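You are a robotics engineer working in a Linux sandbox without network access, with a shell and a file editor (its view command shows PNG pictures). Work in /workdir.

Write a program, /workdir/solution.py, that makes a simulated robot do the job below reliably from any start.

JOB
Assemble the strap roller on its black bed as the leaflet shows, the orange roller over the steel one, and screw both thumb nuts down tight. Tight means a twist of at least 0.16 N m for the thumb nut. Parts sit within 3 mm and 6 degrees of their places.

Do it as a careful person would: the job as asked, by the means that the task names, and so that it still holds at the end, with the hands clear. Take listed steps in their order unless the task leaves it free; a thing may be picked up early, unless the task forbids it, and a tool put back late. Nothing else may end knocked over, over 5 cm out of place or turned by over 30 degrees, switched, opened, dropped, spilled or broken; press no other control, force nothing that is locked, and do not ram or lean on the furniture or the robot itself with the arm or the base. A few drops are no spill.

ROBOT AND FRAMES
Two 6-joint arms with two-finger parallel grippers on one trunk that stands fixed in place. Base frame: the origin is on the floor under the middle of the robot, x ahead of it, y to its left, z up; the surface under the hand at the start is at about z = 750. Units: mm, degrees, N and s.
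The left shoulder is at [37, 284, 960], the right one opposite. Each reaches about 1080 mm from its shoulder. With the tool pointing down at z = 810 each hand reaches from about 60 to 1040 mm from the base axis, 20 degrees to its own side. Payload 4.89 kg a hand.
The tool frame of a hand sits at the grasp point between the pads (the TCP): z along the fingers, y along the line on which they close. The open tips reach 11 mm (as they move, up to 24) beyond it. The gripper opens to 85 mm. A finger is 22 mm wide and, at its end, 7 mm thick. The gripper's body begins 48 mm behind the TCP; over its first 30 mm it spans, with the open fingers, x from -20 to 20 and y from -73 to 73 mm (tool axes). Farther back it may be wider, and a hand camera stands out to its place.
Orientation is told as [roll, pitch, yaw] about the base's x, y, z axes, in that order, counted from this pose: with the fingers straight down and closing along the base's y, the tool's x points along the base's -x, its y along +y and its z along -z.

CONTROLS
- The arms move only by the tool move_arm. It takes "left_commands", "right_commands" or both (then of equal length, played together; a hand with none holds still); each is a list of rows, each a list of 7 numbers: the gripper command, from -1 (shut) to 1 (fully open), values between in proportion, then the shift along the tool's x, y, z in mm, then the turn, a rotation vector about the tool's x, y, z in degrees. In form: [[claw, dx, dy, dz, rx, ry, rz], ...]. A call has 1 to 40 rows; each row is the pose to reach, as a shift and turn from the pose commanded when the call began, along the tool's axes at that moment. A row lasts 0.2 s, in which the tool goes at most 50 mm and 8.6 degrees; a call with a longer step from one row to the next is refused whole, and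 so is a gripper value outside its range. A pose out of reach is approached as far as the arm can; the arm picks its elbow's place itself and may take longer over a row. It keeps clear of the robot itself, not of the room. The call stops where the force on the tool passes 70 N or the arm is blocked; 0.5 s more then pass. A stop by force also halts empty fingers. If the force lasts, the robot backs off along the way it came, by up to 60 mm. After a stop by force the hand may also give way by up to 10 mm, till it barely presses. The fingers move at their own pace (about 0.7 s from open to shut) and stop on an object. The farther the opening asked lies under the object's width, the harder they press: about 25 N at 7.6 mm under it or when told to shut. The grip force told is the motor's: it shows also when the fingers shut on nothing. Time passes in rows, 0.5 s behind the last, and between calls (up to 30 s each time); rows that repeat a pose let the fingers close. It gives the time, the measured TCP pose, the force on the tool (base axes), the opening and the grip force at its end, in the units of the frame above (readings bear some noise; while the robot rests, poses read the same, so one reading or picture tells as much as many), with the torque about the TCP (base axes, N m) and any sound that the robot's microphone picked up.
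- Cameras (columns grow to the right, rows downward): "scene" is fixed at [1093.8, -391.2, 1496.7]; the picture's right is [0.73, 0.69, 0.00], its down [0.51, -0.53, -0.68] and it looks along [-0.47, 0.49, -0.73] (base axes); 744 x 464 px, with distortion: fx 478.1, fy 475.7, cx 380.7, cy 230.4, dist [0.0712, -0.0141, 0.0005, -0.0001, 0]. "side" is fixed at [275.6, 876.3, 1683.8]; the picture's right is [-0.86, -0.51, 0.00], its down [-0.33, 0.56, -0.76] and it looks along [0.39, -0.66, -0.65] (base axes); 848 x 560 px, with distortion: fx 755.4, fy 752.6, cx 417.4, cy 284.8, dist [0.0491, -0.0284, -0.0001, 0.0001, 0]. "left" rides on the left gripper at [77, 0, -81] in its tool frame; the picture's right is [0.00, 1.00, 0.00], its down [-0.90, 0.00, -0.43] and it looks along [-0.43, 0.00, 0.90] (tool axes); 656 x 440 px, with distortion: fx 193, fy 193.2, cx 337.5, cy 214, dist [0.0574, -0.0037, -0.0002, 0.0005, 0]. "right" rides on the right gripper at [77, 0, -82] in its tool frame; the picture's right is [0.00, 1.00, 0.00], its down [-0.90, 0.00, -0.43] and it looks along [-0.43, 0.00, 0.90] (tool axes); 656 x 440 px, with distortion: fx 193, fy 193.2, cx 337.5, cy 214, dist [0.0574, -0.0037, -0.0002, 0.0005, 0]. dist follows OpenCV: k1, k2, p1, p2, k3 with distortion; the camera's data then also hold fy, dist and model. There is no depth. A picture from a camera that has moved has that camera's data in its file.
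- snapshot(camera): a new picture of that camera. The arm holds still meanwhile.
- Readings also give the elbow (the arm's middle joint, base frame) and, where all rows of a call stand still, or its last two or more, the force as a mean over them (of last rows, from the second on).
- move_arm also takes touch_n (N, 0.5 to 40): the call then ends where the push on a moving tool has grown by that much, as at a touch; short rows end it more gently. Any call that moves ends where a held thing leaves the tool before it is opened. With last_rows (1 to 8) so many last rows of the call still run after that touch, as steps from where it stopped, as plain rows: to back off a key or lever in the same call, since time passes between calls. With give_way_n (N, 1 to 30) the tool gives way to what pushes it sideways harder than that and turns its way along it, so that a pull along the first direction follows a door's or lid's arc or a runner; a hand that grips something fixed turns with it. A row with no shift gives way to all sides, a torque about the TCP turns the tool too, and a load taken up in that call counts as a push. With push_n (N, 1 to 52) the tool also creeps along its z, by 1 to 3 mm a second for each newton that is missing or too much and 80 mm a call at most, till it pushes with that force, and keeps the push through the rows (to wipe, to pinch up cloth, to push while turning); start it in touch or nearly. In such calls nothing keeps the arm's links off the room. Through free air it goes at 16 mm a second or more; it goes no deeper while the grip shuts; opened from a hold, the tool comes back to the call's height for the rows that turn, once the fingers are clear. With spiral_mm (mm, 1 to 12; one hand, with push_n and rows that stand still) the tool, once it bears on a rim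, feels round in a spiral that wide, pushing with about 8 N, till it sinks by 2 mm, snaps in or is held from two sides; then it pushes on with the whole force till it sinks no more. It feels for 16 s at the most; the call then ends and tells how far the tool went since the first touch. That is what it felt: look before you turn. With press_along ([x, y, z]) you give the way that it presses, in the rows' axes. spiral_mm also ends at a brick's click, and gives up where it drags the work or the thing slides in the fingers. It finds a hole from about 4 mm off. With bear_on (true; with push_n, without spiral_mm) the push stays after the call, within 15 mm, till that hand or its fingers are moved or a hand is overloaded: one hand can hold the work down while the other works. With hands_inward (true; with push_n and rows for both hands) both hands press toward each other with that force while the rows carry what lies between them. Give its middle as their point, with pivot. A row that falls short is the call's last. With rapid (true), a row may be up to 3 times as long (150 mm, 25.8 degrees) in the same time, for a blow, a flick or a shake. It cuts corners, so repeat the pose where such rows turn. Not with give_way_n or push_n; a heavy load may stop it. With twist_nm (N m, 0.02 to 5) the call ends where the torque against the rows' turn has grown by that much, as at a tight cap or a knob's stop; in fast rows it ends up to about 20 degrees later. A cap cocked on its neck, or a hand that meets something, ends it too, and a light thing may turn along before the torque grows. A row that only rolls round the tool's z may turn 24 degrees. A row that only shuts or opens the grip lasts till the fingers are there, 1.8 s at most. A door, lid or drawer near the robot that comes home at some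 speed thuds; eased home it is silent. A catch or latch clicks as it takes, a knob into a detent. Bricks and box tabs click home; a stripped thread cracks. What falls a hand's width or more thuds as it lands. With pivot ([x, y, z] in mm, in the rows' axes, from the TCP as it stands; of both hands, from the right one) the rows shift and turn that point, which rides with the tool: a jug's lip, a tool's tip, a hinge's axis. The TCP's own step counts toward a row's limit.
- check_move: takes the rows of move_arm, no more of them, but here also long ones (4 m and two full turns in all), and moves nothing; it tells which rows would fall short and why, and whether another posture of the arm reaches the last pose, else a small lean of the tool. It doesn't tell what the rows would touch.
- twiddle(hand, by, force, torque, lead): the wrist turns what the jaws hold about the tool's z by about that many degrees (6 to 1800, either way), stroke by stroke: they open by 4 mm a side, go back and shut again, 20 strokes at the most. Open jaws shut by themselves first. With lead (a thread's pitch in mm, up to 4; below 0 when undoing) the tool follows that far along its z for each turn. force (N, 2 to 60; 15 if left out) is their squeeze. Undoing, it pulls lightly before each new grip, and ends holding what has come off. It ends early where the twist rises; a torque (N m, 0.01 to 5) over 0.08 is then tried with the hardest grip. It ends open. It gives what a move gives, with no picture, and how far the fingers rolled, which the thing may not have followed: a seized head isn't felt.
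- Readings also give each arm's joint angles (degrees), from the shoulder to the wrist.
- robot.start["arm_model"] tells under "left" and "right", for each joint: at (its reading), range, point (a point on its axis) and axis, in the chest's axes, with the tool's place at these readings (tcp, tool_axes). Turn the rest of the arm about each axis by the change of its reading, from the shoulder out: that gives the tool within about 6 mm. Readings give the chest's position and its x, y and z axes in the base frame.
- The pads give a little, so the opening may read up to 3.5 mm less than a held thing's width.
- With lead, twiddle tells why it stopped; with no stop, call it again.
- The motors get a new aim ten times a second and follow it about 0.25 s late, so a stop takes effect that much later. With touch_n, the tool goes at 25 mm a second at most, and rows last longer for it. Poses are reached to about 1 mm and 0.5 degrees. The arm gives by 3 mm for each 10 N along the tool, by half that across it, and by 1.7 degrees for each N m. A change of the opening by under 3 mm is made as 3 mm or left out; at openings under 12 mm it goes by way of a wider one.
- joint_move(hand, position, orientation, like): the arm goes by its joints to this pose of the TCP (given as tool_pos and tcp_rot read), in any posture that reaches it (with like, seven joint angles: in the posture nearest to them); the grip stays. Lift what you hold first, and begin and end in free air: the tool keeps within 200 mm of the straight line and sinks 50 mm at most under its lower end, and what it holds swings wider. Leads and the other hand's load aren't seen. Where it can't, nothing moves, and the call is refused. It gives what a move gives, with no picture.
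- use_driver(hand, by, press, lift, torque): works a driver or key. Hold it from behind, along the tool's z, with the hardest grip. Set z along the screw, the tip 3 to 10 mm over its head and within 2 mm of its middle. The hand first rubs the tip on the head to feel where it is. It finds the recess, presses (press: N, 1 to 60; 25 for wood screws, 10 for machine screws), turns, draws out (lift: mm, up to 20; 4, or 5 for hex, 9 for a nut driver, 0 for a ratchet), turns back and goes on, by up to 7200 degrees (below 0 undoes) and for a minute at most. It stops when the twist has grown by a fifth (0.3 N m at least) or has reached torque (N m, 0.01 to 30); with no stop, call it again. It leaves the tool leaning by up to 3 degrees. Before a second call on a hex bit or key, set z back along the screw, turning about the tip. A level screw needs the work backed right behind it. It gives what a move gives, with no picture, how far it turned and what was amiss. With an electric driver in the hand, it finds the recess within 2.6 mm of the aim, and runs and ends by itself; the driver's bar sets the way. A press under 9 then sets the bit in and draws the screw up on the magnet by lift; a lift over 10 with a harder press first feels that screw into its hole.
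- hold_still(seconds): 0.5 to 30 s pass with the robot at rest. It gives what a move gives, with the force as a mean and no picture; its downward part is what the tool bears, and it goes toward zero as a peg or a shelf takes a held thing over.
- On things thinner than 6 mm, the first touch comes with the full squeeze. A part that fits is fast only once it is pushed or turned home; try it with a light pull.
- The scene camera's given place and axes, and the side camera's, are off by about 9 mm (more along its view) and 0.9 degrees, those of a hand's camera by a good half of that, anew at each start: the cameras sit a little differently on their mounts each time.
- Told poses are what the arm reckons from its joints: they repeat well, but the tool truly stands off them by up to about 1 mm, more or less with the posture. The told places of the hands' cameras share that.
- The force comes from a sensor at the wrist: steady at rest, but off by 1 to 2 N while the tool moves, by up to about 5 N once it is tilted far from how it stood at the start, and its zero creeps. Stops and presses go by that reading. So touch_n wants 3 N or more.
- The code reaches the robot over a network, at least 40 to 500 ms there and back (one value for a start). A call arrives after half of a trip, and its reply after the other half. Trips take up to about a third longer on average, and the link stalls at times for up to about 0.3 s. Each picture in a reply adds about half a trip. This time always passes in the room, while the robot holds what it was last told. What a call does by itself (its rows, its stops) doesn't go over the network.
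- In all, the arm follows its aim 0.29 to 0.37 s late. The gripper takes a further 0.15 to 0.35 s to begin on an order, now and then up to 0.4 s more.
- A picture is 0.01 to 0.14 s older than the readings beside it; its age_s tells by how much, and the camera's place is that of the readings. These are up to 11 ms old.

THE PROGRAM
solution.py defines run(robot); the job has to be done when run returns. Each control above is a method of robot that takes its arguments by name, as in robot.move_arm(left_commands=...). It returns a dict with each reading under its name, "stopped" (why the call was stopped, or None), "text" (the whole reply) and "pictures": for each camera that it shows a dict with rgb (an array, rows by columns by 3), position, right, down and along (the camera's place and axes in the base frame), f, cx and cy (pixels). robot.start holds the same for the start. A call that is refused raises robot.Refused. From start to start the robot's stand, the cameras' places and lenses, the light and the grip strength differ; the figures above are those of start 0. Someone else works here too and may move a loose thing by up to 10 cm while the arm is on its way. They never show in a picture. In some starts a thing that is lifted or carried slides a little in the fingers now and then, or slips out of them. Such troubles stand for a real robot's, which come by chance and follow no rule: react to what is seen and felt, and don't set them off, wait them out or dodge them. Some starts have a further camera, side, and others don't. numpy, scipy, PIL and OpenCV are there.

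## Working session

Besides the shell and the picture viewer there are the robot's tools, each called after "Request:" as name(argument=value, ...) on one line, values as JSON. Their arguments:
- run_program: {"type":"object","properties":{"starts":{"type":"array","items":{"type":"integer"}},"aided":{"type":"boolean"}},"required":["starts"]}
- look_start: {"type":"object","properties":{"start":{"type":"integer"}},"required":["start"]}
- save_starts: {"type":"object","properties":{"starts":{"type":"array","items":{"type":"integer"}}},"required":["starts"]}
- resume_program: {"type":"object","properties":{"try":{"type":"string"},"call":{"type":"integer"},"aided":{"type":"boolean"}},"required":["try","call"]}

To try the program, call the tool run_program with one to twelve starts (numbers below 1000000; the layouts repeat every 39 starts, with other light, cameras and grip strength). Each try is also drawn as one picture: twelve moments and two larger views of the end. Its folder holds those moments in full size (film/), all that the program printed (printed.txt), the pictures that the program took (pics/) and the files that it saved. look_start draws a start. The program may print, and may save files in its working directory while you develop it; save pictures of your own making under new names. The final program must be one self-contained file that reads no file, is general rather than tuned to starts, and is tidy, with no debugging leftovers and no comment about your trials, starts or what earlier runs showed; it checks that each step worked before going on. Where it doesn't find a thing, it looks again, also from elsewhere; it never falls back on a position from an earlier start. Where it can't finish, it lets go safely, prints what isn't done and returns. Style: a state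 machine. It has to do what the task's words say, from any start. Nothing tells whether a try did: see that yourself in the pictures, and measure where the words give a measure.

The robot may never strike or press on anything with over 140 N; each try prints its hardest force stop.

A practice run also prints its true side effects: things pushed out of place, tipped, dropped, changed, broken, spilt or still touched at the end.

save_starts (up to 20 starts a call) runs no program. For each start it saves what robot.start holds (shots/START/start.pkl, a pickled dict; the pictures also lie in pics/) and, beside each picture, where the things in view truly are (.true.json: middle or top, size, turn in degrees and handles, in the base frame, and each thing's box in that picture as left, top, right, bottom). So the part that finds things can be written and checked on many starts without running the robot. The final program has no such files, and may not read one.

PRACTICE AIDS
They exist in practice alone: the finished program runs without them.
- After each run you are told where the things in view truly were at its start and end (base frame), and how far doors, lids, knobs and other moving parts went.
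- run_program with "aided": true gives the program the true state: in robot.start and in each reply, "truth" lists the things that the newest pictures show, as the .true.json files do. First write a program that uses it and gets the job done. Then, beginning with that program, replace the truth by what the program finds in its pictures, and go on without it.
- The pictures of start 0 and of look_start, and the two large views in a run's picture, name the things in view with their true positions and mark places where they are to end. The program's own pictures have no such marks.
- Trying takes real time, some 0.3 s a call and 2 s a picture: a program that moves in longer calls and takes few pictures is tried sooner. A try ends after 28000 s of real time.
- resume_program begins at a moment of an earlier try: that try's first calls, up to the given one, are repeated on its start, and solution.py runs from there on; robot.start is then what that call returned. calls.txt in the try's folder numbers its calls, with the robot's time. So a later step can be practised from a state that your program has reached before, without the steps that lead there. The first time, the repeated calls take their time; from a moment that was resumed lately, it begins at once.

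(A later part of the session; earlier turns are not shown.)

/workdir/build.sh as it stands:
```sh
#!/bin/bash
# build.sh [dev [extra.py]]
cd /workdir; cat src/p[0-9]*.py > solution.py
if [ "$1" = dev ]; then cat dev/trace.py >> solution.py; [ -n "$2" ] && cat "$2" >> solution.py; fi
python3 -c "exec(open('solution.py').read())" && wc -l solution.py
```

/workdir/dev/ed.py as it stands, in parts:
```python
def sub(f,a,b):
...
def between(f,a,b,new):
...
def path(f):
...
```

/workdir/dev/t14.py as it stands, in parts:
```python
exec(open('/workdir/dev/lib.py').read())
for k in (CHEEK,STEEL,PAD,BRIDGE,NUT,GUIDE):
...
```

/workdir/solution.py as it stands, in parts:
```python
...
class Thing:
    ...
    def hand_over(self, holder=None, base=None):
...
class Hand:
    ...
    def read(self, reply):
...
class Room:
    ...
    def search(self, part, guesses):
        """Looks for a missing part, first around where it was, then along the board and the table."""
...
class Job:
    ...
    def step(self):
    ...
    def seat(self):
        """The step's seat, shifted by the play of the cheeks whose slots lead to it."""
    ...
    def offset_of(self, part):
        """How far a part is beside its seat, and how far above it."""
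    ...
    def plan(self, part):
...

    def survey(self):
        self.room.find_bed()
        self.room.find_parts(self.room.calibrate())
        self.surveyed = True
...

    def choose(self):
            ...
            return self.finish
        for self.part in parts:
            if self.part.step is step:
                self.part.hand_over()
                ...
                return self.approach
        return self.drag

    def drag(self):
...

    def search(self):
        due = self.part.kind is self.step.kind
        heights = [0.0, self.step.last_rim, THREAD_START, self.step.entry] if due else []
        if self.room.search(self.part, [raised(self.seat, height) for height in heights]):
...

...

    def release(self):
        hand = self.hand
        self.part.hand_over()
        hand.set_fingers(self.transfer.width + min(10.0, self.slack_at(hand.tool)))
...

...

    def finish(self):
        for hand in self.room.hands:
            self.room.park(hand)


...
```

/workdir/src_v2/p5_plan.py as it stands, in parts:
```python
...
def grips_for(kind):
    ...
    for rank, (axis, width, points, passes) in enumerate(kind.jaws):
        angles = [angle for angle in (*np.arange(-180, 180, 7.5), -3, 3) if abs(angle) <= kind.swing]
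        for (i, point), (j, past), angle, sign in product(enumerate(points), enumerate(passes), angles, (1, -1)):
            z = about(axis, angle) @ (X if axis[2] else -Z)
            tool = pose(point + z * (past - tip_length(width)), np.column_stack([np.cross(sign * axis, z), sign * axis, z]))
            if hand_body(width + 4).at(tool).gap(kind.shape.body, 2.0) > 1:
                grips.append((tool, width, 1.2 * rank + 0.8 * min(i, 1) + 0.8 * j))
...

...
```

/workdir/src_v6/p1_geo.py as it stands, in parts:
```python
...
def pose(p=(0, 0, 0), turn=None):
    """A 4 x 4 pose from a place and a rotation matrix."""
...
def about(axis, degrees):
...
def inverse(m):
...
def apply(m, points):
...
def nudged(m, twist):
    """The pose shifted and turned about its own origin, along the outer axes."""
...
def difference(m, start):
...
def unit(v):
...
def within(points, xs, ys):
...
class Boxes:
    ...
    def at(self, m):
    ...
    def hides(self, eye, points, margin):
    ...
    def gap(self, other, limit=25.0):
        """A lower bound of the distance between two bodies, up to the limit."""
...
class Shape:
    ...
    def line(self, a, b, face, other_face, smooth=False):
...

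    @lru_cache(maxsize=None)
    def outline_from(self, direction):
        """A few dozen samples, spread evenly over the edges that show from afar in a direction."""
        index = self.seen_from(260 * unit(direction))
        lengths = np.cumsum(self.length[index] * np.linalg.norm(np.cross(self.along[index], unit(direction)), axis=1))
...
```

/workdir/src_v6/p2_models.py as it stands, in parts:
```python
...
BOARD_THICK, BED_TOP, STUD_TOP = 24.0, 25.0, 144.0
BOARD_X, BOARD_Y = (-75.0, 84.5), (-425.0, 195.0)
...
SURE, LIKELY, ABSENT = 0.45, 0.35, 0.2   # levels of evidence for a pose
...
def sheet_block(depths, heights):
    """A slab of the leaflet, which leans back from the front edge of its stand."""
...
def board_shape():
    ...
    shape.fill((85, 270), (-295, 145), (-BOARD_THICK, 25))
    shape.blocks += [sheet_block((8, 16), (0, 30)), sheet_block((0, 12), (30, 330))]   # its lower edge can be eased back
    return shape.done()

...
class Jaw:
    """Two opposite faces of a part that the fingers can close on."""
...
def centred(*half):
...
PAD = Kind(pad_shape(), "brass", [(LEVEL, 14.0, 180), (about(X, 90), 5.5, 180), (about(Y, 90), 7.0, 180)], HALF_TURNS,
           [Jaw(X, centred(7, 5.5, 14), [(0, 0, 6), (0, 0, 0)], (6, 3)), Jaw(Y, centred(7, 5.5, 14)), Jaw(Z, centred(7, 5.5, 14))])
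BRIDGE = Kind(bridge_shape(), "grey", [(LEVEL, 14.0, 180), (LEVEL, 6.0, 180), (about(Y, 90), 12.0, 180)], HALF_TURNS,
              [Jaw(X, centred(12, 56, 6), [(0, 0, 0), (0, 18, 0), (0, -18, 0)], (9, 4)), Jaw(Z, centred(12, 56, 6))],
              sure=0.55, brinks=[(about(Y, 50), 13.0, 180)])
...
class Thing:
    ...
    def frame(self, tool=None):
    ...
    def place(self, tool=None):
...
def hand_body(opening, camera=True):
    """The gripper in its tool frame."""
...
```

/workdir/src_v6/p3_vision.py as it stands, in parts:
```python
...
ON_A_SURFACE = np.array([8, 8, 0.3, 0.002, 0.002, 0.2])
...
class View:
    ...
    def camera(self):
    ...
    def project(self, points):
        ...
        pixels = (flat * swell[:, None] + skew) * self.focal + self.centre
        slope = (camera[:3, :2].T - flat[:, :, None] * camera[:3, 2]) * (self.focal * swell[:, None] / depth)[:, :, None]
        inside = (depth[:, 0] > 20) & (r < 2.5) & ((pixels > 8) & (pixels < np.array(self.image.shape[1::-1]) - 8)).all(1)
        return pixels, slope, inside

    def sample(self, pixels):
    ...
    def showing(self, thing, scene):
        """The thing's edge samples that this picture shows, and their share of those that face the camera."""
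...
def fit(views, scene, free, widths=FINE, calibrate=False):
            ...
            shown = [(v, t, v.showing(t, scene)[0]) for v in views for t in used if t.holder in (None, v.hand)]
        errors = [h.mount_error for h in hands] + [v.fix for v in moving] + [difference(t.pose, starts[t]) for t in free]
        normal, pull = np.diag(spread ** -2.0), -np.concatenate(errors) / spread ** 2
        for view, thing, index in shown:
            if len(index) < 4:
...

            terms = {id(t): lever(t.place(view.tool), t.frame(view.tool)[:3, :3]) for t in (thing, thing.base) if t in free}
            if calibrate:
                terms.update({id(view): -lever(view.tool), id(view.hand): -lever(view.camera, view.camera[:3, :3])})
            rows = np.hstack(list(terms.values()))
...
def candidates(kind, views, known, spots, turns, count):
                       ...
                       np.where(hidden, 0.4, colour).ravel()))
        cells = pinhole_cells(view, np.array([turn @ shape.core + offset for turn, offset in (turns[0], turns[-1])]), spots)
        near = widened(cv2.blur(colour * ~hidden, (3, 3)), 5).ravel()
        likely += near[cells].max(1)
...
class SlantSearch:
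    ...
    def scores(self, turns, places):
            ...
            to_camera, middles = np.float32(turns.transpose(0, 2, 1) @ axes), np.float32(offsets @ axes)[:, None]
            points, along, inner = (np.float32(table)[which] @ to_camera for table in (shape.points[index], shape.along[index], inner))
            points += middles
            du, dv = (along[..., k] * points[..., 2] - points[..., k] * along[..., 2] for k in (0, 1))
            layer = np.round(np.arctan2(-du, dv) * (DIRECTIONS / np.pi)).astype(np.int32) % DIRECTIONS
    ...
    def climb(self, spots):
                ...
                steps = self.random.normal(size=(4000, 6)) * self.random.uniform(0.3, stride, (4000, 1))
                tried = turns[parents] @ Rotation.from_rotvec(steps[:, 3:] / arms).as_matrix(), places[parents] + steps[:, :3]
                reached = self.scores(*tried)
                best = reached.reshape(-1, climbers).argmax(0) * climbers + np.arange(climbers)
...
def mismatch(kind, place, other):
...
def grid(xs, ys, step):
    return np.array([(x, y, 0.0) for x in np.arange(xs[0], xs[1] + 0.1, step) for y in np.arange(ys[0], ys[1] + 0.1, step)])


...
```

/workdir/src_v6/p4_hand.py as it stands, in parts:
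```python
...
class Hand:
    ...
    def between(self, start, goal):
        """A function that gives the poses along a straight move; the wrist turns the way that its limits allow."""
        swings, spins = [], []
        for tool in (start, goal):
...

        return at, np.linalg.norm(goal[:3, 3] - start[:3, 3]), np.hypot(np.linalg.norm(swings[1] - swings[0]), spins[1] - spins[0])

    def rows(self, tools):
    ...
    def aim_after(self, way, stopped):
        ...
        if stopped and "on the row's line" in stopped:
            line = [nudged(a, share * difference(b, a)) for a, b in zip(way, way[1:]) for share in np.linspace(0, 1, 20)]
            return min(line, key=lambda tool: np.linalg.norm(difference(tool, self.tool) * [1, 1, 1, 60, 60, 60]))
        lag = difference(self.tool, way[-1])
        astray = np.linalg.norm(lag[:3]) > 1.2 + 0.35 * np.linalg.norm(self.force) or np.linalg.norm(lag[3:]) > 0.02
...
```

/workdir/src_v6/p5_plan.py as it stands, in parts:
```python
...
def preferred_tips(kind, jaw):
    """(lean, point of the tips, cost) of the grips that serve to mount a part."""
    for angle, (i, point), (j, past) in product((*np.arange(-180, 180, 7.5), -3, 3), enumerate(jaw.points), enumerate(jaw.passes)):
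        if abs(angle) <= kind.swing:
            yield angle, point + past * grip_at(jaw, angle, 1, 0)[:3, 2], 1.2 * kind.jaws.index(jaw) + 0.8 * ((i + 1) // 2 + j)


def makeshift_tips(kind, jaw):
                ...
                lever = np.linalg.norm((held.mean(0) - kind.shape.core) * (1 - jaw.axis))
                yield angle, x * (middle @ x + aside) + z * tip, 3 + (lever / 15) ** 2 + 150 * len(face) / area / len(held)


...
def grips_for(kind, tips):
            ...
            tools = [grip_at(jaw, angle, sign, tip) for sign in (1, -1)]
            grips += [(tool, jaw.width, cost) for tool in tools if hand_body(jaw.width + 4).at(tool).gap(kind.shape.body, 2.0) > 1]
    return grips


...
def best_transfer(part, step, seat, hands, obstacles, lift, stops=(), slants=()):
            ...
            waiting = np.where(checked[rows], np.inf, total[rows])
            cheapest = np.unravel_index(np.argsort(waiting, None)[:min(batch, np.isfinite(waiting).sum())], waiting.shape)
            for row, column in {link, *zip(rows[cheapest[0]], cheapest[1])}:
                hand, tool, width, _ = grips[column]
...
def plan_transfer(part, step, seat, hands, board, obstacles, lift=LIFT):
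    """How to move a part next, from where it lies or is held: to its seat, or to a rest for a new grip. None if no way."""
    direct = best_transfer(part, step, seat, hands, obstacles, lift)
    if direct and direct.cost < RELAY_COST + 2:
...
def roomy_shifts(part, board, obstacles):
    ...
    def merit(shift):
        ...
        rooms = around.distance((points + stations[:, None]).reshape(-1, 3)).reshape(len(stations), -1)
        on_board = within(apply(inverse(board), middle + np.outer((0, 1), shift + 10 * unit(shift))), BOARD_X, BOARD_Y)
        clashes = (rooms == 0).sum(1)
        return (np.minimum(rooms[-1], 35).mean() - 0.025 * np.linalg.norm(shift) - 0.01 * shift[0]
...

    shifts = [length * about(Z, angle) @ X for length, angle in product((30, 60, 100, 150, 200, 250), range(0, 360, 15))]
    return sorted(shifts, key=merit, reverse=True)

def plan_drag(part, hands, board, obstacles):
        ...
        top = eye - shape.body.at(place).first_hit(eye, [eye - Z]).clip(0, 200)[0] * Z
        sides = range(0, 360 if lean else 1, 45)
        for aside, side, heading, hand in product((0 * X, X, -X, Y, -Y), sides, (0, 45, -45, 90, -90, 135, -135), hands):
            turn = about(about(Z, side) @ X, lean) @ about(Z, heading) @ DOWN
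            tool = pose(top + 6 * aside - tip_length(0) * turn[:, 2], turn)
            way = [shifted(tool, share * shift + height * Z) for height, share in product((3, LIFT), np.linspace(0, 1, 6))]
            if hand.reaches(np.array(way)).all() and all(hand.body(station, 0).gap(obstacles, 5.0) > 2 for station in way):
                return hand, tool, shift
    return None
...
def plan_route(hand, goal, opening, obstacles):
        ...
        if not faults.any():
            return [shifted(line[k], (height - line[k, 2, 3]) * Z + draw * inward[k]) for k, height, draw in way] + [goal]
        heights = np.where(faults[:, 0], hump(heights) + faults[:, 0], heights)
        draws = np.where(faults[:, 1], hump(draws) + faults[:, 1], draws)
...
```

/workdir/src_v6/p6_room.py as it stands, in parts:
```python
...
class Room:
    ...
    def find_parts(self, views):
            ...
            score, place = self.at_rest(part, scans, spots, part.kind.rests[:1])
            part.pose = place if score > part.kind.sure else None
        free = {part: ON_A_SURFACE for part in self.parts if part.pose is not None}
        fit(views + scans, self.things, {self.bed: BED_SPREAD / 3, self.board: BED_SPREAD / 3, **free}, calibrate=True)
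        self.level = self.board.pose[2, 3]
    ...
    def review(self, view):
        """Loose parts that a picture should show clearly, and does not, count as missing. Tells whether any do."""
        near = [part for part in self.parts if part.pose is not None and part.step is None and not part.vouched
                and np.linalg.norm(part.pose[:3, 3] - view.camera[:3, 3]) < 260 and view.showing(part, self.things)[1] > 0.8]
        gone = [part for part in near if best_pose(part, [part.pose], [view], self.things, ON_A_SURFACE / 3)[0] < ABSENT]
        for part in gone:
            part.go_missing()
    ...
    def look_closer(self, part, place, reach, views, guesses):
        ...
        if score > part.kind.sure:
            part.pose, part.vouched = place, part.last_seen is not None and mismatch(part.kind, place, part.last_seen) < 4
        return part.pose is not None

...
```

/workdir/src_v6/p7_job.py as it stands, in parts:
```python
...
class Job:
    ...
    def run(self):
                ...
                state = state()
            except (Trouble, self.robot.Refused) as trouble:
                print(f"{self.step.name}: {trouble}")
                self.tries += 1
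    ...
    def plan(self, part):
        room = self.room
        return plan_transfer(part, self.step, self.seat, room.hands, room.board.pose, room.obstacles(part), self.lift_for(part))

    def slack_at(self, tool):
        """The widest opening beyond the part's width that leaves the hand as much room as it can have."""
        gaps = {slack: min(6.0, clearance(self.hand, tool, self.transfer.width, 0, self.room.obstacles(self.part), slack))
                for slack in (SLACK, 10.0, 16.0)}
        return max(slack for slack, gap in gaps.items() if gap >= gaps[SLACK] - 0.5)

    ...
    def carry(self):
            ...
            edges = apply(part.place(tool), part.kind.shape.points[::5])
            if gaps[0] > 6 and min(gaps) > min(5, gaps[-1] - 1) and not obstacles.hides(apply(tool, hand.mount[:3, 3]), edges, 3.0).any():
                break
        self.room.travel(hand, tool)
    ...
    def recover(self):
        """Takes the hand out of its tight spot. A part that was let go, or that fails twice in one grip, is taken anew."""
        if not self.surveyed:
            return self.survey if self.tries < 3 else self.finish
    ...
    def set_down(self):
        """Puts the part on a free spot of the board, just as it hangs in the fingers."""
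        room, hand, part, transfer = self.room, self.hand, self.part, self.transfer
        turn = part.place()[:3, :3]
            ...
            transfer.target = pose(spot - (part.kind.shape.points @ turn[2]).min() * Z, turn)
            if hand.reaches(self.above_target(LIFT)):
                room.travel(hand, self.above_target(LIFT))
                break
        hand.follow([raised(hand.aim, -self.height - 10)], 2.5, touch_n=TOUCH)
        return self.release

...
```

View /workdir/runs/023_start41/film.png

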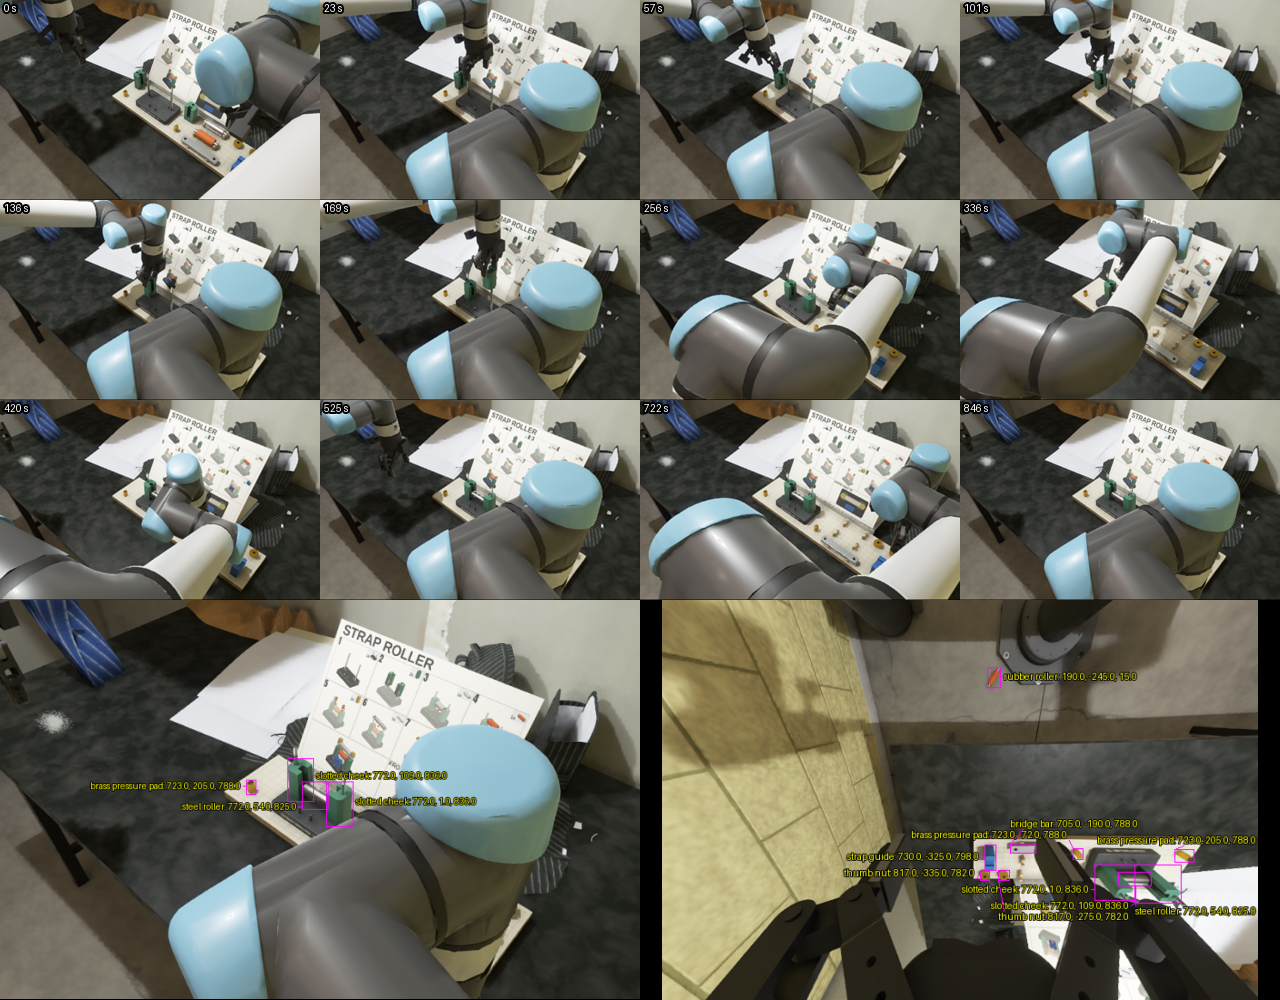

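```bash
cd /workdir && cat dev/ed.py && cat > /tmp/e1.py <<'EOF'
import sys; sys.path.insert(0,'/workdir/dev')
from ed import *
sub(2,'''    shape.blocks += [sheet_block((8, 16), (0, 30)), sheet_block((0, 12), (30, 330))]   # its lower edge can be eased back
''','''    shape.blocks += [sheet_block((8, 16), (0, 30)), sheet_block((0, 12), (30, 330))]   # its lower edge gives way
''')
sub(2,'''           [Jaw(X, centred(7, 5.5, 14), [(0, 0, 6), (0, 0, 0)], (6, 3)), Jaw(Y, centred(7, 5.5, 14)), Jaw(Z, centred(7, 5.5, 14))])
''','''           [Jaw(X, centred(7, 5.5, 14), [(0, 0, 6), (0, 0, 0)], (6, 3)),
            Jaw(Y, centred(7, 5.5, 14)), Jaw(Z, centred(7, 5.5, 14))])
''')
sub(3,'''        slope = (camera[:3, :2].T - flat[:, :, None] * camera[:3, 2]) * (self.focal * swell[:, None] / depth)[:, :, None]
        inside = (depth[:, 0] > 20) & (r < 2.5) & ((pixels > 8) & (pixels < np.array(self.image.shape[1::-1]) - 8)).all(1)
        return pixels, slope, inside
''','''        scale = self.focal * swell[:, None] / depth
        slope = (camera[:3, :2].T - flat[:, :, None] * camera[:3, 2]) * scale[:, :, None]
        framed = ((pixels > 8) & (pixels < np.array(self.image.shape[1::-1]) - 8)).all(1)
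        return pixels, slope, framed & (depth[:, 0] > 20) & (r < 2.5)
''')
sub(3,'''        errors = [h.mount_error for h in hands] + [v.fix for v in moving] + [difference(t.pose, starts[t]) for t in free]
''','''        errors = [h.mount_error for h in hands] + [v.fix for v in moving]
        errors += [difference(t.pose, starts[t]) for t in free]
''')
sub(3,'''            terms = {id(t): lever(t.place(view.tool), t.frame(view.tool)[:3, :3]) for t in (thing, thing.base) if t in free}
''','''            terms = {id(t): lever(t.place(view.tool), t.frame(view.tool)[:3, :3])
                     for t in (thing, thing.base) if t in free}
''')
sub(3,'''        cells = pinhole_cells(view, np.array([turn @ shape.core + offset for turn, offset in (turns[0], turns[-1])]), spots)
''','''        cores = np.array([turn @ shape.core + offset for turn, offset in (turns[0], turns[-1])])
        cells = pinhole_cells(view, cores, spots)
''')
sub(3,'''            points, along, inner = (np.float32(table)[which] @ to_camera for table in (shape.points[index], shape.along[index], inner))
''','''            points, along, inner = (np.float32(table)[which] @ to_camera
                                    for table in (shape.points[index], shape.along[index], inner))
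''')
sub(3,'''                tried = turns[parents] @ Rotation.from_rotvec(steps[:, 3:] / arms).as_matrix(), places[parents] + steps[:, :3]
''','''                swings = Rotation.from_rotvec(steps[:, 3:] / arms).as_matrix()
                tried = turns[parents] @ swings, places[parents] + steps[:, :3]
''')
sub(3,'''    return np.array([(x, y, 0.0) for x in np.arange(xs[0], xs[1] + 0.1, step) for y in np.arange(ys[0], ys[1] + 0.1, step)])
''','''    return np.array(list(product(np.arange(xs[0], xs[1] + 0.1, step), np.arange(ys[0], ys[1] + 0.1, step), [0.0])))
''')
sub(4,'''        return at, np.linalg.norm(goal[:3, 3] - start[:3, 3]), np.hypot(np.linalg.norm(swings[1] - swings[0]), spins[1] - spins[0])
''','''        angle = np.hypot(np.linalg.norm(swings[1] - swings[0]), spins[1] - spins[0])
        return at, np.linalg.norm(goal[:3, 3] - start[:3, 3]), angle
''')
sub(4,'''        """A function that gives the poses along a straight move; the wrist turns the way that its limits allow."""
''','''        """The poses along a straight move as a function, its length and its angle. The wrist keeps to its limits."""
''')
sub(4,'''            line = [nudged(a, share * difference(b, a)) for a, b in zip(way, way[1:]) for share in np.linspace(0, 1, 20)]
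''','''            line = [nudged(a, share * difference(b, a))
                    for a, b in zip(way, way[1:]) for share in np.linspace(0, 1, 20)]
''')
sub(5,'''    for angle, (i, point), (j, past) in product((*np.arange(-180, 180, 7.5), -3, 3), enumerate(jaw.points), enumerate(jaw.passes)):
        if abs(angle) <= kind.swing:
            yield angle, point + past * grip_at(jaw, angle, 1, 0)[:3, 2], 1.2 * kind.jaws.index(jaw) + 0.8 * ((i + 1) // 2 + j)
''','''    angles = [angle for angle in (*np.arange(-180, 180, 7.5), -3, 3) if abs(angle) <= kind.swing]
    for angle, (i, point), (j, past) in product(angles, enumerate(jaw.points), enumerate(jaw.passes)):
        tip = point + past * grip_at(jaw, angle, 1, 0)[:3, 2]
        yield angle, tip, 1.2 * kind.jaws.index(jaw) + 0.8 * ((i + 1) // 2 + j)
''')
sub(5,'''                yield angle, x * (middle @ x + aside) + z * tip, 3 + (lever / 15) ** 2 + 150 * len(face) / area / len(held)
''','''                cost = 3 + (lever / 15) ** 2 + 150 * len(face) / area / len(held)
                yield angle, x * (middle @ x + aside) + z * tip, cost
''')
sub(5,'''            grips += [(tool, jaw.width, cost) for tool in tools if hand_body(jaw.width + 4).at(tool).gap(kind.shape.body, 2.0) > 1]
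''','''            grips += [(tool, jaw.width, cost) for tool in tools
                      if hand_body(jaw.width + 4).at(tool).gap(kind.shape.body, 2.0) > 1]
''')
sub(5,'''            cheapest = np.unravel_index(np.argsort(waiting, None)[:min(batch, np.isfinite(waiting).sum())], waiting.shape)
''','''            count = min(batch, np.isfinite(waiting).sum())
            cheapest = np.unravel_index(np.argsort(waiting, None)[:count], waiting.shape)
''')
sub(5,'''    """How to move a part next, from where it lies or is held: to its seat, or to a rest for a new grip. None if no way."""
''','''    """How to move a part that lies or is held: to its seat, or to a rest for a new grip. None if there is no way."""
''')
sub(5,'''        on_board = within(apply(inverse(board), middle + np.outer((0, 1), shift + 10 * unit(shift))), BOARD_X, BOARD_Y)
''','''        on_board = within(apply(inverse(board), [middle, middle + shift + 10 * unit(shift)]), BOARD_X, BOARD_Y)
''')
sub(5,'''    shifts = [length * about(Z, angle) @ X for length, angle in product((30, 60, 100, 150, 200, 250), range(0, 360, 15))]
''','''    shifts = [length * about(Z, angle) @ X for length in (30, 60, 100, 150, 200, 250) for angle in range(0, 360, 15)]
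''')
sub(5,'''        sides = range(0, 360 if lean else 1, 45)
        for aside, side, heading, hand in product((0 * X, X, -X, Y, -Y), sides, (0, 45, -45, 90, -90, 135, -135), hands):
''','''        sides, headings = range(0, 360 if lean else 1, 45), (0, 45, -45, 90, -90, 135, -135)
        for aside, side, heading, hand in product((0 * X, X, -X, Y, -Y), sides, headings, hands):
''')
sub(5,'''            way = [shifted(tool, share * shift + height * Z) for height, share in product((3, LIFT), np.linspace(0, 1, 6))]
            if hand.reaches(np.array(way)).all() and all(hand.body(station, 0).gap(obstacles, 5.0) > 2 for station in way):
''','''            way = np.array([shifted(tool, share * shift + up * Z) for up in (3, LIFT) for share in np.linspace(0, 1, 6)])
            if hand.reaches(way).all() and all(hand.body(station, 0).gap(obstacles, 5.0) > 2 for station in way):
'''.replace("way = np.array([shifted(tool, share * shift + up * Z) for up in (3, LIFT) for share in np.linspace(0, 1, 6)])","way = np.array([shifted(tool, share * shift + height * Z)\n                            for height in (3, LIFT) for share in np.linspace(0, 1, 6)])"))
sub(5,'''            return [shifted(line[k], (height - line[k, 2, 3]) * Z + draw * inward[k]) for k, height, draw in way] + [goal]
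''','''            return [station_at(*station) for station in way] + [goal]
''')
sub(5,'''    @lru_cache(maxsize=None)
    def fault(k, height, draw):
        tool = shifted(line[k], (height - line[k, 2, 3]) * Z + draw * inward[k])
''','''    def station_at(k, height, draw):
        return shifted(line[k], (height - line[k, 2, 3]) * Z + draw * inward[k])

    @lru_cache(maxsize=None)
    def fault(k, height, draw):
        """How much higher, and how much nearer to the shoulder, a station has to be."""
        tool = station_at(k, height, draw)
''')
sub(6,'''        near = [part for part in self.parts if part.pose is not None and part.step is None and not part.vouched
                and np.linalg.norm(part.pose[:3, 3] - view.camera[:3, 3]) < 260 and view.showing(part, self.things)[1] > 0.8]
        gone = [part for part in near if best_pose(part, [part.pose], [view], self.things, ON_A_SURFACE / 3)[0] < ABSENT]
''','''        loose = [part for part in self.parts if part.pose is not None and part.step is None and not part.vouched]
        gone = [part for part in loose if np.linalg.norm(part.pose[:3, 3] - view.camera[:3, 3]) < 260
                and view.showing(part, self.things)[1] > 0.8
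                and best_pose(part, [part.pose], [view], self.things, ON_A_SURFACE / 3)[0] < ABSENT]
''')
sub(6,'''            part.pose, part.vouched = place, part.last_seen is not None and mismatch(part.kind, place, part.last_seen) < 4
''','''            part.pose = place
            part.vouched = part.last_seen is not None and mismatch(part.kind, place, part.last_seen) < 4
''')
sub(7,'''        room = self.room
        return plan_transfer(part, self.step, self.seat, room.hands, room.board.pose, room.obstacles(part), self.lift_for(part))
''','''        room, lift = self.room, self.lift_for(part)
        return plan_transfer(part, self.step, self.seat, room.hands, room.board.pose, room.obstacles(part), lift)
''')
sub(7,'''        gaps = {slack: min(6.0, clearance(self.hand, tool, self.transfer.width, 0, self.room.obstacles(self.part), slack))
                for slack in (SLACK, 10.0, 16.0)}
''','''        width, obstacles = self.transfer.width, self.room.obstacles(self.part)
        gaps = {slack: min(6.0, clearance(self.hand, tool, width, 0, obstacles, slack)) for slack in (SLACK, 10, 16)}
''')
sub(7,'''            if gaps[0] > 6 and min(gaps) > min(5, gaps[-1] - 1) and not obstacles.hides(apply(tool, hand.mount[:3, 3]), edges, 3.0).any():
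''','''            hidden = obstacles.hides(apply(tool, hand.mount[:3, 3]), edges, 3.0).any()
            if gaps[0] > 6 and min(gaps) > min(5, gaps[-1] - 1) and not hidden:
''')
sub(7,'''        """Takes the hand out of its tight spot. A part that was let go, or that fails twice in one grip, is taken anew."""
''','''        """Takes the hand out of its tight spot. A part that was let go, or fails twice in one grip, is taken anew."""
''')
sub(7,'''            except (Trouble, self.robot.Refused) as trouble:
''','''            except Exception as trouble:   # a refused call or any other fault must not leave the hands in the work
''')
sub(7,'''        """Puts the part on a free spot of the board, just as it hangs in the fingers."""
''','''        """Puts the part down just as it hangs: on a free spot of the board, or right below if it cannot get there."""
''')
sub(7,'''            if hand.reaches(self.above_target(LIFT)):
                room.travel(hand, self.above_target(LIFT))
                break
        hand.follow([raised(hand.aim, -self.height - 10)], 2.5, touch_n=TOUCH)
''','''            if self.setbacks < 4 and hand.reaches(self.above_target(LIFT)):
                room.travel(hand, self.above_target(LIFT))
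                break
        hand.follow([raised(hand.aim, -self.height - BOARD_THICK - 10)], 2.5, touch_n=TOUCH)
''')
EOF
python3 /tmp/e1.py && ./build.sh && awk 'length>120{print FILENAME":"FNR": "length}' src/*.py
```

```text
def sub(f,a,b):
    f=path(f); s=open(f).read(); assert s.count(a)==1,(f,a,s.count(a)); open(f,'w').write(s.replace(a,b))
def between(f,a,b,new):
    f=path(f); s=open(f).read(); assert s.count(a)==1,(f,a,s.count(a)); i=s.index(a); j=s.index(b,i); open(f,'w').write(s[:i]+new+s[j:])
def path(f):
    import glob; return glob.glob(f'/workdir/src/p{f}_*.py')[0] if isinstance(f,int) else f
2031 solution.py
```

```bash
cd /workdir && cat > /tmp/e2.py <<'EOF'
import sys; sys.path.insert(0,'/workdir/dev')
from ed import *
between(7,'''        for self.part in parts:
''','''        return self.drag
''','''        for part in parts:
            if part.step is step:   # a step that comes a second time takes its part up again
                part.hand_over()
                part.step = None
            if part.pose is None and (part.kind is step.kind or part not in self.sought):
                self.part = part
                return self.search
        loose = [part for part in parts if part.kind is step.kind and part.step is None]
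        for part in sorted(loose, key=lambda part: self.offset_of(part)[0]):
            self.part, self.transfer = part, self.plan(part)
            if self.transfer:
                return self.approach
''')
sub(7,'''    def search(self):
        due =''','''    def search(self):
        """Looks for a missing part, which may also have fallen into its seat. The second vain search ends the job."""
        due =''')
sub(7,'''    def survey(self):
''','''    def survey(self):
        """Finds the bed, calibrates the cameras on it, and finds the parts."""
''')
sub(7,'''    def release(self):
''','''    def release(self):
        """Lets go and withdraws. A part that was put down for a new grip is measured afresh."""
''')
sub(7,'''    def finish(self):
''','''    def finish(self):
        """Takes both hands clear of the work."""
''')
EOF
python3 /tmp/e2.py && ./build.sh && python3 - <<'EOF'
import ast,collections,re
s=open('/workdir/solution.py').read(); t=ast.parse(s)
loads=collections.Counter(); stores=collections.Counter()
for n in ast.walk(t):
    if isinstance(n,ast.Name): (loads if isinstance(n.ctx,ast.Load) else stores)[n.id]+=1
    elif isinstance(n,ast.Attribute): (loads if isinstance(n.ctx,ast.Load) else stores)[n.attr]+=1
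    elif isinstance(n,(ast.FunctionDef,ast.ClassDef)): stores[n.name]+=1
    elif isinstance(n,ast.alias): stores[(n.asname or n.name)]+=1
print([k for k in stores if not loads[k]])
for f in ast.walk(t):
    if isinstance(f,ast.FunctionDef):
        L={n.id for n in ast.walk(f) if isinstance(n,ast.Name) and isinstance(n.ctx,ast.Load)}
        S={n.id for n in ast.walk(f) if isinstance(n,ast.Name) and isinstance(n.ctx,ast.Store)}|{a.arg for a in f.args.args}
        u=S-L-{'_','self'}
        if u: print(f.name,u)
print([l for l in s.split('\n') if '#' in l and re.search(r'start \d|trial|run \d|tried|earlier|debug',l,re.I)])
EOF
grep -il "crack" runs/02[0-3]*/log.txt; grep -ho "sound[^|]*" runs/022*/log.txt | sort | uniq -c | head
```

```text
2036 solution.py
['__init__', '_']
[]
```

```bash
cd /workdir && ./build.sh dev
```

```text
2139 solution.py
```

Request:
run_program(starts=[48,49,50,51,52,53,54,55,56,57,58,59])

```text
start 48: the simulator could not run this start; take another

start 49: the program ran to its end; ended at 911 s after 312 calls; force stops 0; side effects: none; picture: runs/024_start49/film.png
truly, at the start (base frame, mm): slotted cheek middle [805.0, 205.0, 811.0], turned 90.0 degrees; brass pressure pad middle [723.0, 205.0, 788.0], turned -90.0 degrees; slotted cheek middle [805.0, -77.0, 811.0], turned 0.0 degrees; brass pressure pad middle [723.0, -72.0, 788.0], turned -90.0 degrees; steel roller middle [817.0, -180.0, 793.0], turned -166.0 degrees; rubber roller middle [757.0, -180.0, 793.0], turned -166.0 degrees; bridge bar middle [705.0, -190.0, 788.0], turned -90.0 degrees; strap guide middle [730.0, -325.0, 797.0], turned 0.0 degrees; thumb nut middle [817.0, -275.0, 782.0], turned -90.0 degrees; thumb nut middle [817.0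, -335.0, 782.0], turned -90.0 degrees; roller bed middle [760.0, 55.0, 846.0], turned -90.0 degrees
truly, at the end (base frame, mm): slotted cheek middle [772.0, 109.0, 836.0], turned 90.0 degrees; brass pressure pad middle [772.0, 97.0, 876.0], turned -90.0 degrees; slotted cheek middle [772.0, 1.0, 836.0], turned -90.0 degrees; brass pressure pad middle [772.0, 12.0, 876.0], turned -90.0 degrees; steel roller middle [772.0, 55.0, 825.0], turned 180.0 degrees; rubber roller middle [772.0, 55.0, 855.0], turned 171.0 degrees; bridge bar middle [772.0, 55.0, 896.0], turned -90.0 degrees; strap guide middle [730.0, 55.0, 823.0], turned 90.0 degrees; thumb nut middle [772.0, 116.0, 911.0], turned -82.0 degrees; thumb nut middle [772.0, -6.0, 911.0], turned -37.0 degrees

start 50: the program ran to its end; ended at 960 s after 377 calls; force stops 0; side effects: none; picture: runs/024_start50/film.png
truly, at the start (base frame, mm): slotted cheek middle [855.0, 305.0, 811.0], turned 90.0 degrees; brass pressure pad middle [773.0, 305.0, 788.0], turned -90.0 degrees; slotted cheek middle [855.0, 23.0, 811.0], turned 0.0 degrees; brass pressure pad middle [773.0, 28.0, 788.0], turned -90.0 degrees; steel roller middle [867.0, -80.0, 793.0], turned -166.0 degrees; rubber roller middle [807.0, -80.0, 793.0], turned -166.0 degrees; bridge bar middle [755.0, -90.0, 788.0], turned -90.0 degrees; strap guide middle [780.0, -225.0, 797.0], turned 0.0 degrees; thumb nut middle [867.0, -175.0, 782.0], turned -90.0 degrees; thumb nut middle [867.0, -235.0, 782.0], turned -90.0 degrees; roller bed middle [810.0, 155.0, 846.0], turned -90.0 degrees
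truly, at the end (base frame, mm): slotted cheek middle [823.0, 209.0, 836.0], turned 90.0 degrees; brass pressure pad middle [823.0, 199.0, 876.0], turned 90.0 degrees; slotted cheek middle [822.0, 101.0, 836.0], turned -90.0 degrees; brass pressure pad middle [823.0, 113.0, 876.0], turned -90.0 degrees; steel roller middle [823.0, 155.0, 825.0], turned 180.0 degrees; rubber roller middle [823.0, 155.0, 855.0], turned 167.0 degrees; bridge bar middle [823.0, 155.0, 896.0], turned -90.0 degrees; strap guide middle [780.0, 155.0, 823.0], turned -90.0 degrees; thumb nut middle [822.0, 216.0, 911.0], turned -63.0 degrees; thumb nut middle [822.0, 94.0, 911.0], turned -67.0 degrees

start 51: the program ran to its end; ended at 1124 s after 395 calls; force stops 0; side effects: none; picture: runs/024_start51/film.png
truly, at the start (base frame, mm): slotted cheek middle [855.0, 255.0, 811.0], turned 90.0 degrees; brass pressure pad middle [773.0, 255.0, 788.0], turned -90.0 degrees; slotted cheek middle [855.0, -27.0, 811.0], turned 0.0 degrees; brass pressure pad middle [773.0, -22.0, 788.0], turned -90.0 degrees; steel roller middle [867.0, -130.0, 793.0], turned -166.0 degrees; rubber roller middle [807.0, -130.0, 793.0], turned -166.0 degrees; bridge bar middle [755.0, -140.0, 788.0], turned -90.0 degrees; strap guide middle [780.0, -275.0, 797.0], turned 0.0 degrees; thumb nut middle [867.0, -225.0, 782.0], turned -90.0 degrees; thumb nut middle [867.0, -285.0, 782.0], turned -90.0 degrees; roller bed middle [810.0, 105.0, 846.0], turned -90.0 degrees
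truly, at the end (base frame, mm): slotted cheek middle [822.0, 159.0, 836.0], turned 90.0 degrees; brass pressure pad middle [822.0, 147.0, 876.0], turned -91.0 degrees; slotted cheek middle [821.0, 51.0, 836.0], turned -91.0 degrees; brass pressure pad middle [822.0, 62.0, 876.0], turned -91.0 degrees; steel roller middle [822.0, 105.0, 825.0], turned 75.0 degrees; rubber roller middle [821.0, 104.0, 855.0], turned 94.0 degrees; bridge bar middle [822.0, 104.0, 896.0], turned -90.0 degrees; strap guide middle [780.0, 105.0, 823.0], turned -90.0 degrees; thumb nut middle [822.0, 166.0, 911.0], turned -68.0 degrees; thumb nut middle [822.0, 44.0, 911.0], turned -36.0 degrees

start 52: the program ran to its end; ended at 879 s after 335 calls; force stops 0; side effects: none; picture: runs/024_start52/film.png
truly, at the start (base frame, mm): slotted cheek middle [905.0, 155.0, 811.0], turned 90.0 degrees; brass pressure pad middle [823.0, 155.0, 788.0], turned -90.0 degrees; slotted cheek middle [905.0, -127.0, 811.0], turned 0.0 degrees; brass pressure pad middle [823.0, -122.0, 788.0], turned -90.0 degrees; steel roller middle [917.0, -230.0, 793.0], turned -166.0 degrees; rubber roller middle [857.0, -230.0, 793.0], turned -166.0 degrees; bridge bar middle [805.0, -240.0, 788.0], turned -90.0 degrees; strap guide middle [830.0, -375.0, 797.0], turned 0.0 degrees; thumb nut middle [917.0, -325.0, 782.0], turned -90.0 degrees; thumb nut middle [917.0, -385.0, 782.0], turned -90.0 degrees; roller bed middle [860.0, 5.0, 846.0], turned -90.0 degrees
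truly, at the end (base frame, mm): slotted cheek middle [873.0, 59.0, 836.0], turned 90.0 degrees; brass pressure pad middle [873.0, 47.0, 876.0], turned -90.0 degrees; slotted cheek middle [872.0, -49.0, 836.0], turned -91.0 degrees; brass pressure pad middle [872.0, -39.0, 876.0], turned -91.0 degrees; steel roller middle [872.0, 4.0, 825.0], turned 169.0 degrees; rubber roller middle [872.0, 5.0, 855.0], turned 172.0 degrees; bridge bar middle [873.0, 4.0, 896.0], turned -90.0 degrees; strap guide middle [830.0, 5.0, 823.0], turned 90.0 degrees; thumb nut middle [872.0, 66.0, 911.0], turned -16.0 degrees; thumb nut middle [872.0, -56.0, 911.0], turned -32.0 degrees

start 53: the program ran to its end; ended at 937 s after 355 calls; force stops 0; side effects: none; picture: runs/024_start53/film.png
truly, at the start (base frame, mm): slotted cheek middle [855.0, 205.0, 811.0], turned 90.0 degrees; brass pressure pad middle [773.0, 205.0, 788.0], turned -90.0 degrees; slotted cheek middle [855.0, -77.0, 811.0], turned 0.0 degrees; brass pressure pad middle [773.0, -72.0, 788.0], turned -90.0 degrees; steel roller middle [867.0, -180.0, 793.0], turned -166.0 degrees; rubber roller middle [807.0, -180.0, 793.0], turned -166.0 degrees; bridge bar middle [755.0, -190.0, 788.0], turned -90.0 degrees; strap guide middle [780.0, -325.0, 797.0], turned 0.0 degrees; thumb nut middle [867.0, -275.0, 782.0], turned -90.0 degrees; thumb nut middle [867.0, -335.0, 782.0], turned -90.0 degrees; roller bed middle [810.0, 55.0, 846.0], turned -90.0 degrees; narrow cloth offcut middle [915.0, 271.0, 751.0], its own corners [[845.0, 325.0, 751.0], [899.0, 222.0, 752.0], [982.0, 251.0, 750.0], [984.0, 305.0, 762.0]], 100% lying open; curl of ravelled yarn middle [953.0, 296.0, 755.0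], its own corners [[954.0, 309.0, 753.0], [940.0, 296.0, 751.0], [949.0, 286.0, 755.0], [971.0, 294.0, 760.0]], 100% lying open; frayed cloth sliver middle [960.0, 318.0, 756.0], its own corners [[947.0, 331.0, 751.0], [966.0, 299.0, 761.0], [968.0, 305.0, 761.0], [956.0, 329.0, 754.0]], 100% lying open; cream project board middle [907.0, -60.0, 774.0], turned -90.0 degrees; leaflet middle [987.0, -20.0, 932.0], turned -90.0 degrees
truly, at the end (base frame, mm): slotted cheek middle [822.0, 109.0, 836.0], turned 90.0 degrees; brass pressure pad middle [823.0, 99.0, 876.0], turned -90.0 degrees; slotted cheek middle [823.0, 1.0, 836.0], turned -90.0 degrees; brass pressure pad middle [823.0, 13.0, 876.0], turned -90.0 degrees; steel roller middle [822.0, 55.0, 825.0], turned -180.0 degrees; rubber roller middle [823.0, 55.0, 855.0], turned 173.0 degrees; bridge bar middle [823.0, 55.0, 896.0], turned -90.0 degrees; strap guide middle [781.0, 55.0, 823.0], turned 90.0 degrees; thumb nut middle [823.0, 116.0, 911.0], turned -135.0 degrees; thumb nut middle [822.0, -6.0, 911.0], turned -42.0 degrees

start 54: the program ran to its end; ended at 876 s after 331 calls; force stops 0; side effects: none; picture: runs/024_start54/film.png
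truly, at the start (base frame, mm): slotted cheek middle [805.0, 255.0, 811.0], turned 90.0 degrees; brass pressure pad middle [723.0, 255.0, 788.0], turned -90.0 degrees; slotted cheek middle [805.0, -27.0, 811.0], turned 0.0 degrees; brass pressure pad middle [723.0, -22.0, 788.0], turned -90.0 degrees; steel roller middle [817.0, -130.0, 793.0], turned -166.0 degrees; rubber roller middle [757.0, -130.0, 793.0], turned -166.0 degrees; bridge bar middle [705.0, -140.0, 788.0], turned -90.0 degrees; strap guide middle [730.0, -275.0, 797.0], turned 0.0 degrees; thumb nut middle [817.0, -225.0, 782.0], turned -90.0 degrees; thumb nut middle [817.0, -285.0, 782.0], turned -90.0 degrees; roller bed middle [760.0, 105.0, 846.0], turned -90.0 degrees; slanted cloth offcut middle [939.0, -273.0, 751.0], its own corners [[932.0, -206.0, 753.0], [906.0, -311.0, 753.0], [1006.0, -314.0, 752.0], [972.0, -232.0, 750.0]], 100% lying open; cream project board middle [857.0, -10.0, 774.0], turned -90.0 degrees
truly, at the end (base frame, mm): slotted cheek middle [772.0, 159.0, 836.0], turned 90.0 degrees; brass pressure pad middle [773.0, 149.0, 876.0], turned -90.0 degrees; slotted cheek middle [772.0, 52.0, 836.0], turned -91.0 degrees; brass pressure pad middle [772.0, 62.0, 876.0], turned -91.0 degrees; steel roller middle [772.0, 105.0, 825.0], turned 179.0 degrees; rubber roller middle [772.0, 105.0, 855.0], turned 170.0 degrees; bridge bar middle [773.0, 105.0, 896.0], turned -90.0 degrees; strap guide middle [730.0, 106.0, 823.0], turned -90.0 degrees; thumb nut middle [772.0, 166.0, 911.0], turned -69.0 degrees; thumb nut middle [772.0, 44.0, 911.0], turned -84.0 degrees

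start 55: the simulator could not run this start; take another

start 56: the program ran to its end; ended at 969 s after 382 calls; force stops 0; side effects: none; picture: runs/024_start56/film.png
truly, at the start (base frame, mm): slotted cheek middle [905.0, 255.0, 811.0], turned 90.0 degrees; brass pressure pad middle [823.0, 255.0, 788.0], turned -90.0 degrees; slotted cheek middle [905.0, -27.0, 811.0], turned 0.0 degrees; brass pressure pad middle [823.0, -22.0, 788.0], turned -90.0 degrees; steel roller middle [917.0, -130.0, 793.0], turned -166.0 degrees; rubber roller middle [857.0, -130.0, 793.0], turned -166.0 degrees; bridge bar middle [805.0, -140.0, 788.0], turned -90.0 degrees; strap guide middle [830.0, -275.0, 797.0], turned 0.0 degrees; thumb nut middle [917.0, -225.0, 782.0], turned -90.0 degrees; thumb nut middle [917.0, -285.0, 782.0], turned -90.0 degrees
truly, at the end (base frame, mm): slotted cheek middle [872.0, 158.0, 836.0], turned 89.0 degrees; brass pressure pad middle [872.0, 148.0, 876.0], turned -89.0 degrees; slotted cheek middle [871.0, 51.0, 836.0], turned -90.0 degrees; brass pressure pad middle [872.0, 62.0, 876.0], turned -89.0 degrees; steel roller middle [872.0, 105.0, 825.0], turned 157.0 degrees; rubber roller middle [872.0, 104.0, 855.0], turned 0.0 degrees; bridge bar middle [873.0, 104.0, 896.0], turned -90.0 degrees; strap guide middle [830.0, 105.0, 823.0], turned -90.0 degrees; thumb nut middle [872.0, 166.0, 911.0], turned -23.0 degrees; thumb nut middle [872.0, 44.0, 911.0], turned -72.0 degrees

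start 57: the simulator could not run this start; take another

start 58: the program ran to its end; ended at 1103 s after 354 calls; force stops 0; side effects: none; picture: runs/024_start58/film.png
truly, at the start (base frame, mm): slotted cheek middle [855.0, 305.0, 811.0], turned 90.0 degrees; brass pressure pad middle [773.0, 305.0, 788.0], turned -90.0 degrees; slotted cheek middle [855.0, 23.0, 811.0], turned 0.0 degrees; brass pressure pad middle [773.0, 28.0, 788.0], turned -90.0 degrees; steel roller middle [867.0, -80.0, 793.0], turned -166.0 degrees; rubber roller middle [807.0, -80.0, 793.0], turned -166.0 degrees; bridge bar middle [755.0, -90.0, 788.0], turned -90.0 degrees; strap guide middle [780.0, -225.0, 797.0], turned 0.0 degrees; thumb nut middle [867.0, -175.0, 782.0], turned -90.0 degrees; thumb nut middle [867.0, -235.0, 782.0], turned -90.0 degrees; roller bed middle [810.0, 155.0, 846.0], turned -90.0 degrees
truly, at the end (base frame, mm): slotted cheek middle [823.0, 208.0, 836.0], turned 90.0 degrees; brass pressure pad middle [823.0, 198.0, 876.0], turned 89.0 degrees; slotted cheek middle [822.0, 101.0, 836.0], turned -90.0 degrees; brass pressure pad middle [822.0, 112.0, 876.0], turned -91.0 degrees; steel roller middle [823.0, 154.0, 825.0], turned 180.0 degrees; rubber roller middle [823.0, 154.0, 855.0], turned 169.0 degrees; bridge bar middle [823.0, 155.0, 896.0], turned -90.0 degrees; strap guide middle [781.0, 155.0, 823.0], turned -90.0 degrees; thumb nut middle [822.0, 216.0, 911.0], turned -71.0 degrees; thumb nut middle [823.0, 94.0, 911.0], turned -71.0 degrees

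start 59: the program ran to its end; ended at 906 s after 341 calls; force stops 0; side effects: none; picture: runs/024_start59/film.png
truly, at the start (base frame, mm): slotted cheek middle [855.0, 255.0, 811.0], turned 90.0 degrees; brass pressure pad middle [773.0, 255.0, 788.0], turned -90.0 degrees; slotted cheek middle [855.0, -27.0, 811.0], turned 0.0 degrees; brass pressure pad middle [773.0, -22.0, 788.0], turned -90.0 degrees; steel roller middle [867.0, -130.0, 793.0], turned -166.0 degrees; rubber roller middle [807.0, -130.0, 793.0], turned -166.0 degrees; bridge bar middle [755.0, -140.0, 788.0], turned -90.0 degrees; strap guide middle [780.0, -275.0, 797.0], turned 0.0 degrees; thumb nut middle [867.0, -225.0, 782.0], turned -90.0 degrees; thumb nut middle [867.0, -285.0, 782.0], turned -90.0 degrees; roller bed middle [810.0, 105.0, 846.0], turned -90.0 degrees; cream project board middle [907.0, -10.0, 774.0], turned -90.0 degrees; narrow cloth offcut middle [915.0, 321.0, 751.0], its own corners [[845.0, 375.0, 751.0], [899.0, 272.0, 752.0], [982.0, 301.0, 750.0], [984.0, 355.0, 762.0]], 100% lying open
truly, at the end (base frame, mm): slotted cheek middle [822.0, 158.0, 836.0], turned 90.0 degrees; brass pressure pad middle [822.0, 148.0, 876.0], turned -91.0 degrees; slotted cheek middle [822.0, 51.0, 836.0], turned -90.0 degrees; brass pressure pad middle [822.0, 62.0, 876.0], turned -90.0 degrees; steel roller middle [822.0, 104.0, 825.0], turned 112.0 degrees; rubber roller middle [821.0, 105.0, 855.0], turned 116.0 degrees; bridge bar middle [822.0, 104.0, 896.0], turned -91.0 degrees; strap guide middle [780.0, 105.0, 823.0], turned -91.0 degrees; thumb nut middle [822.0, 166.0, 911.0], turned -66.0 degrees; thumb nut middle [822.0, 44.0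, 911.0], turned -42.0 degrees
```

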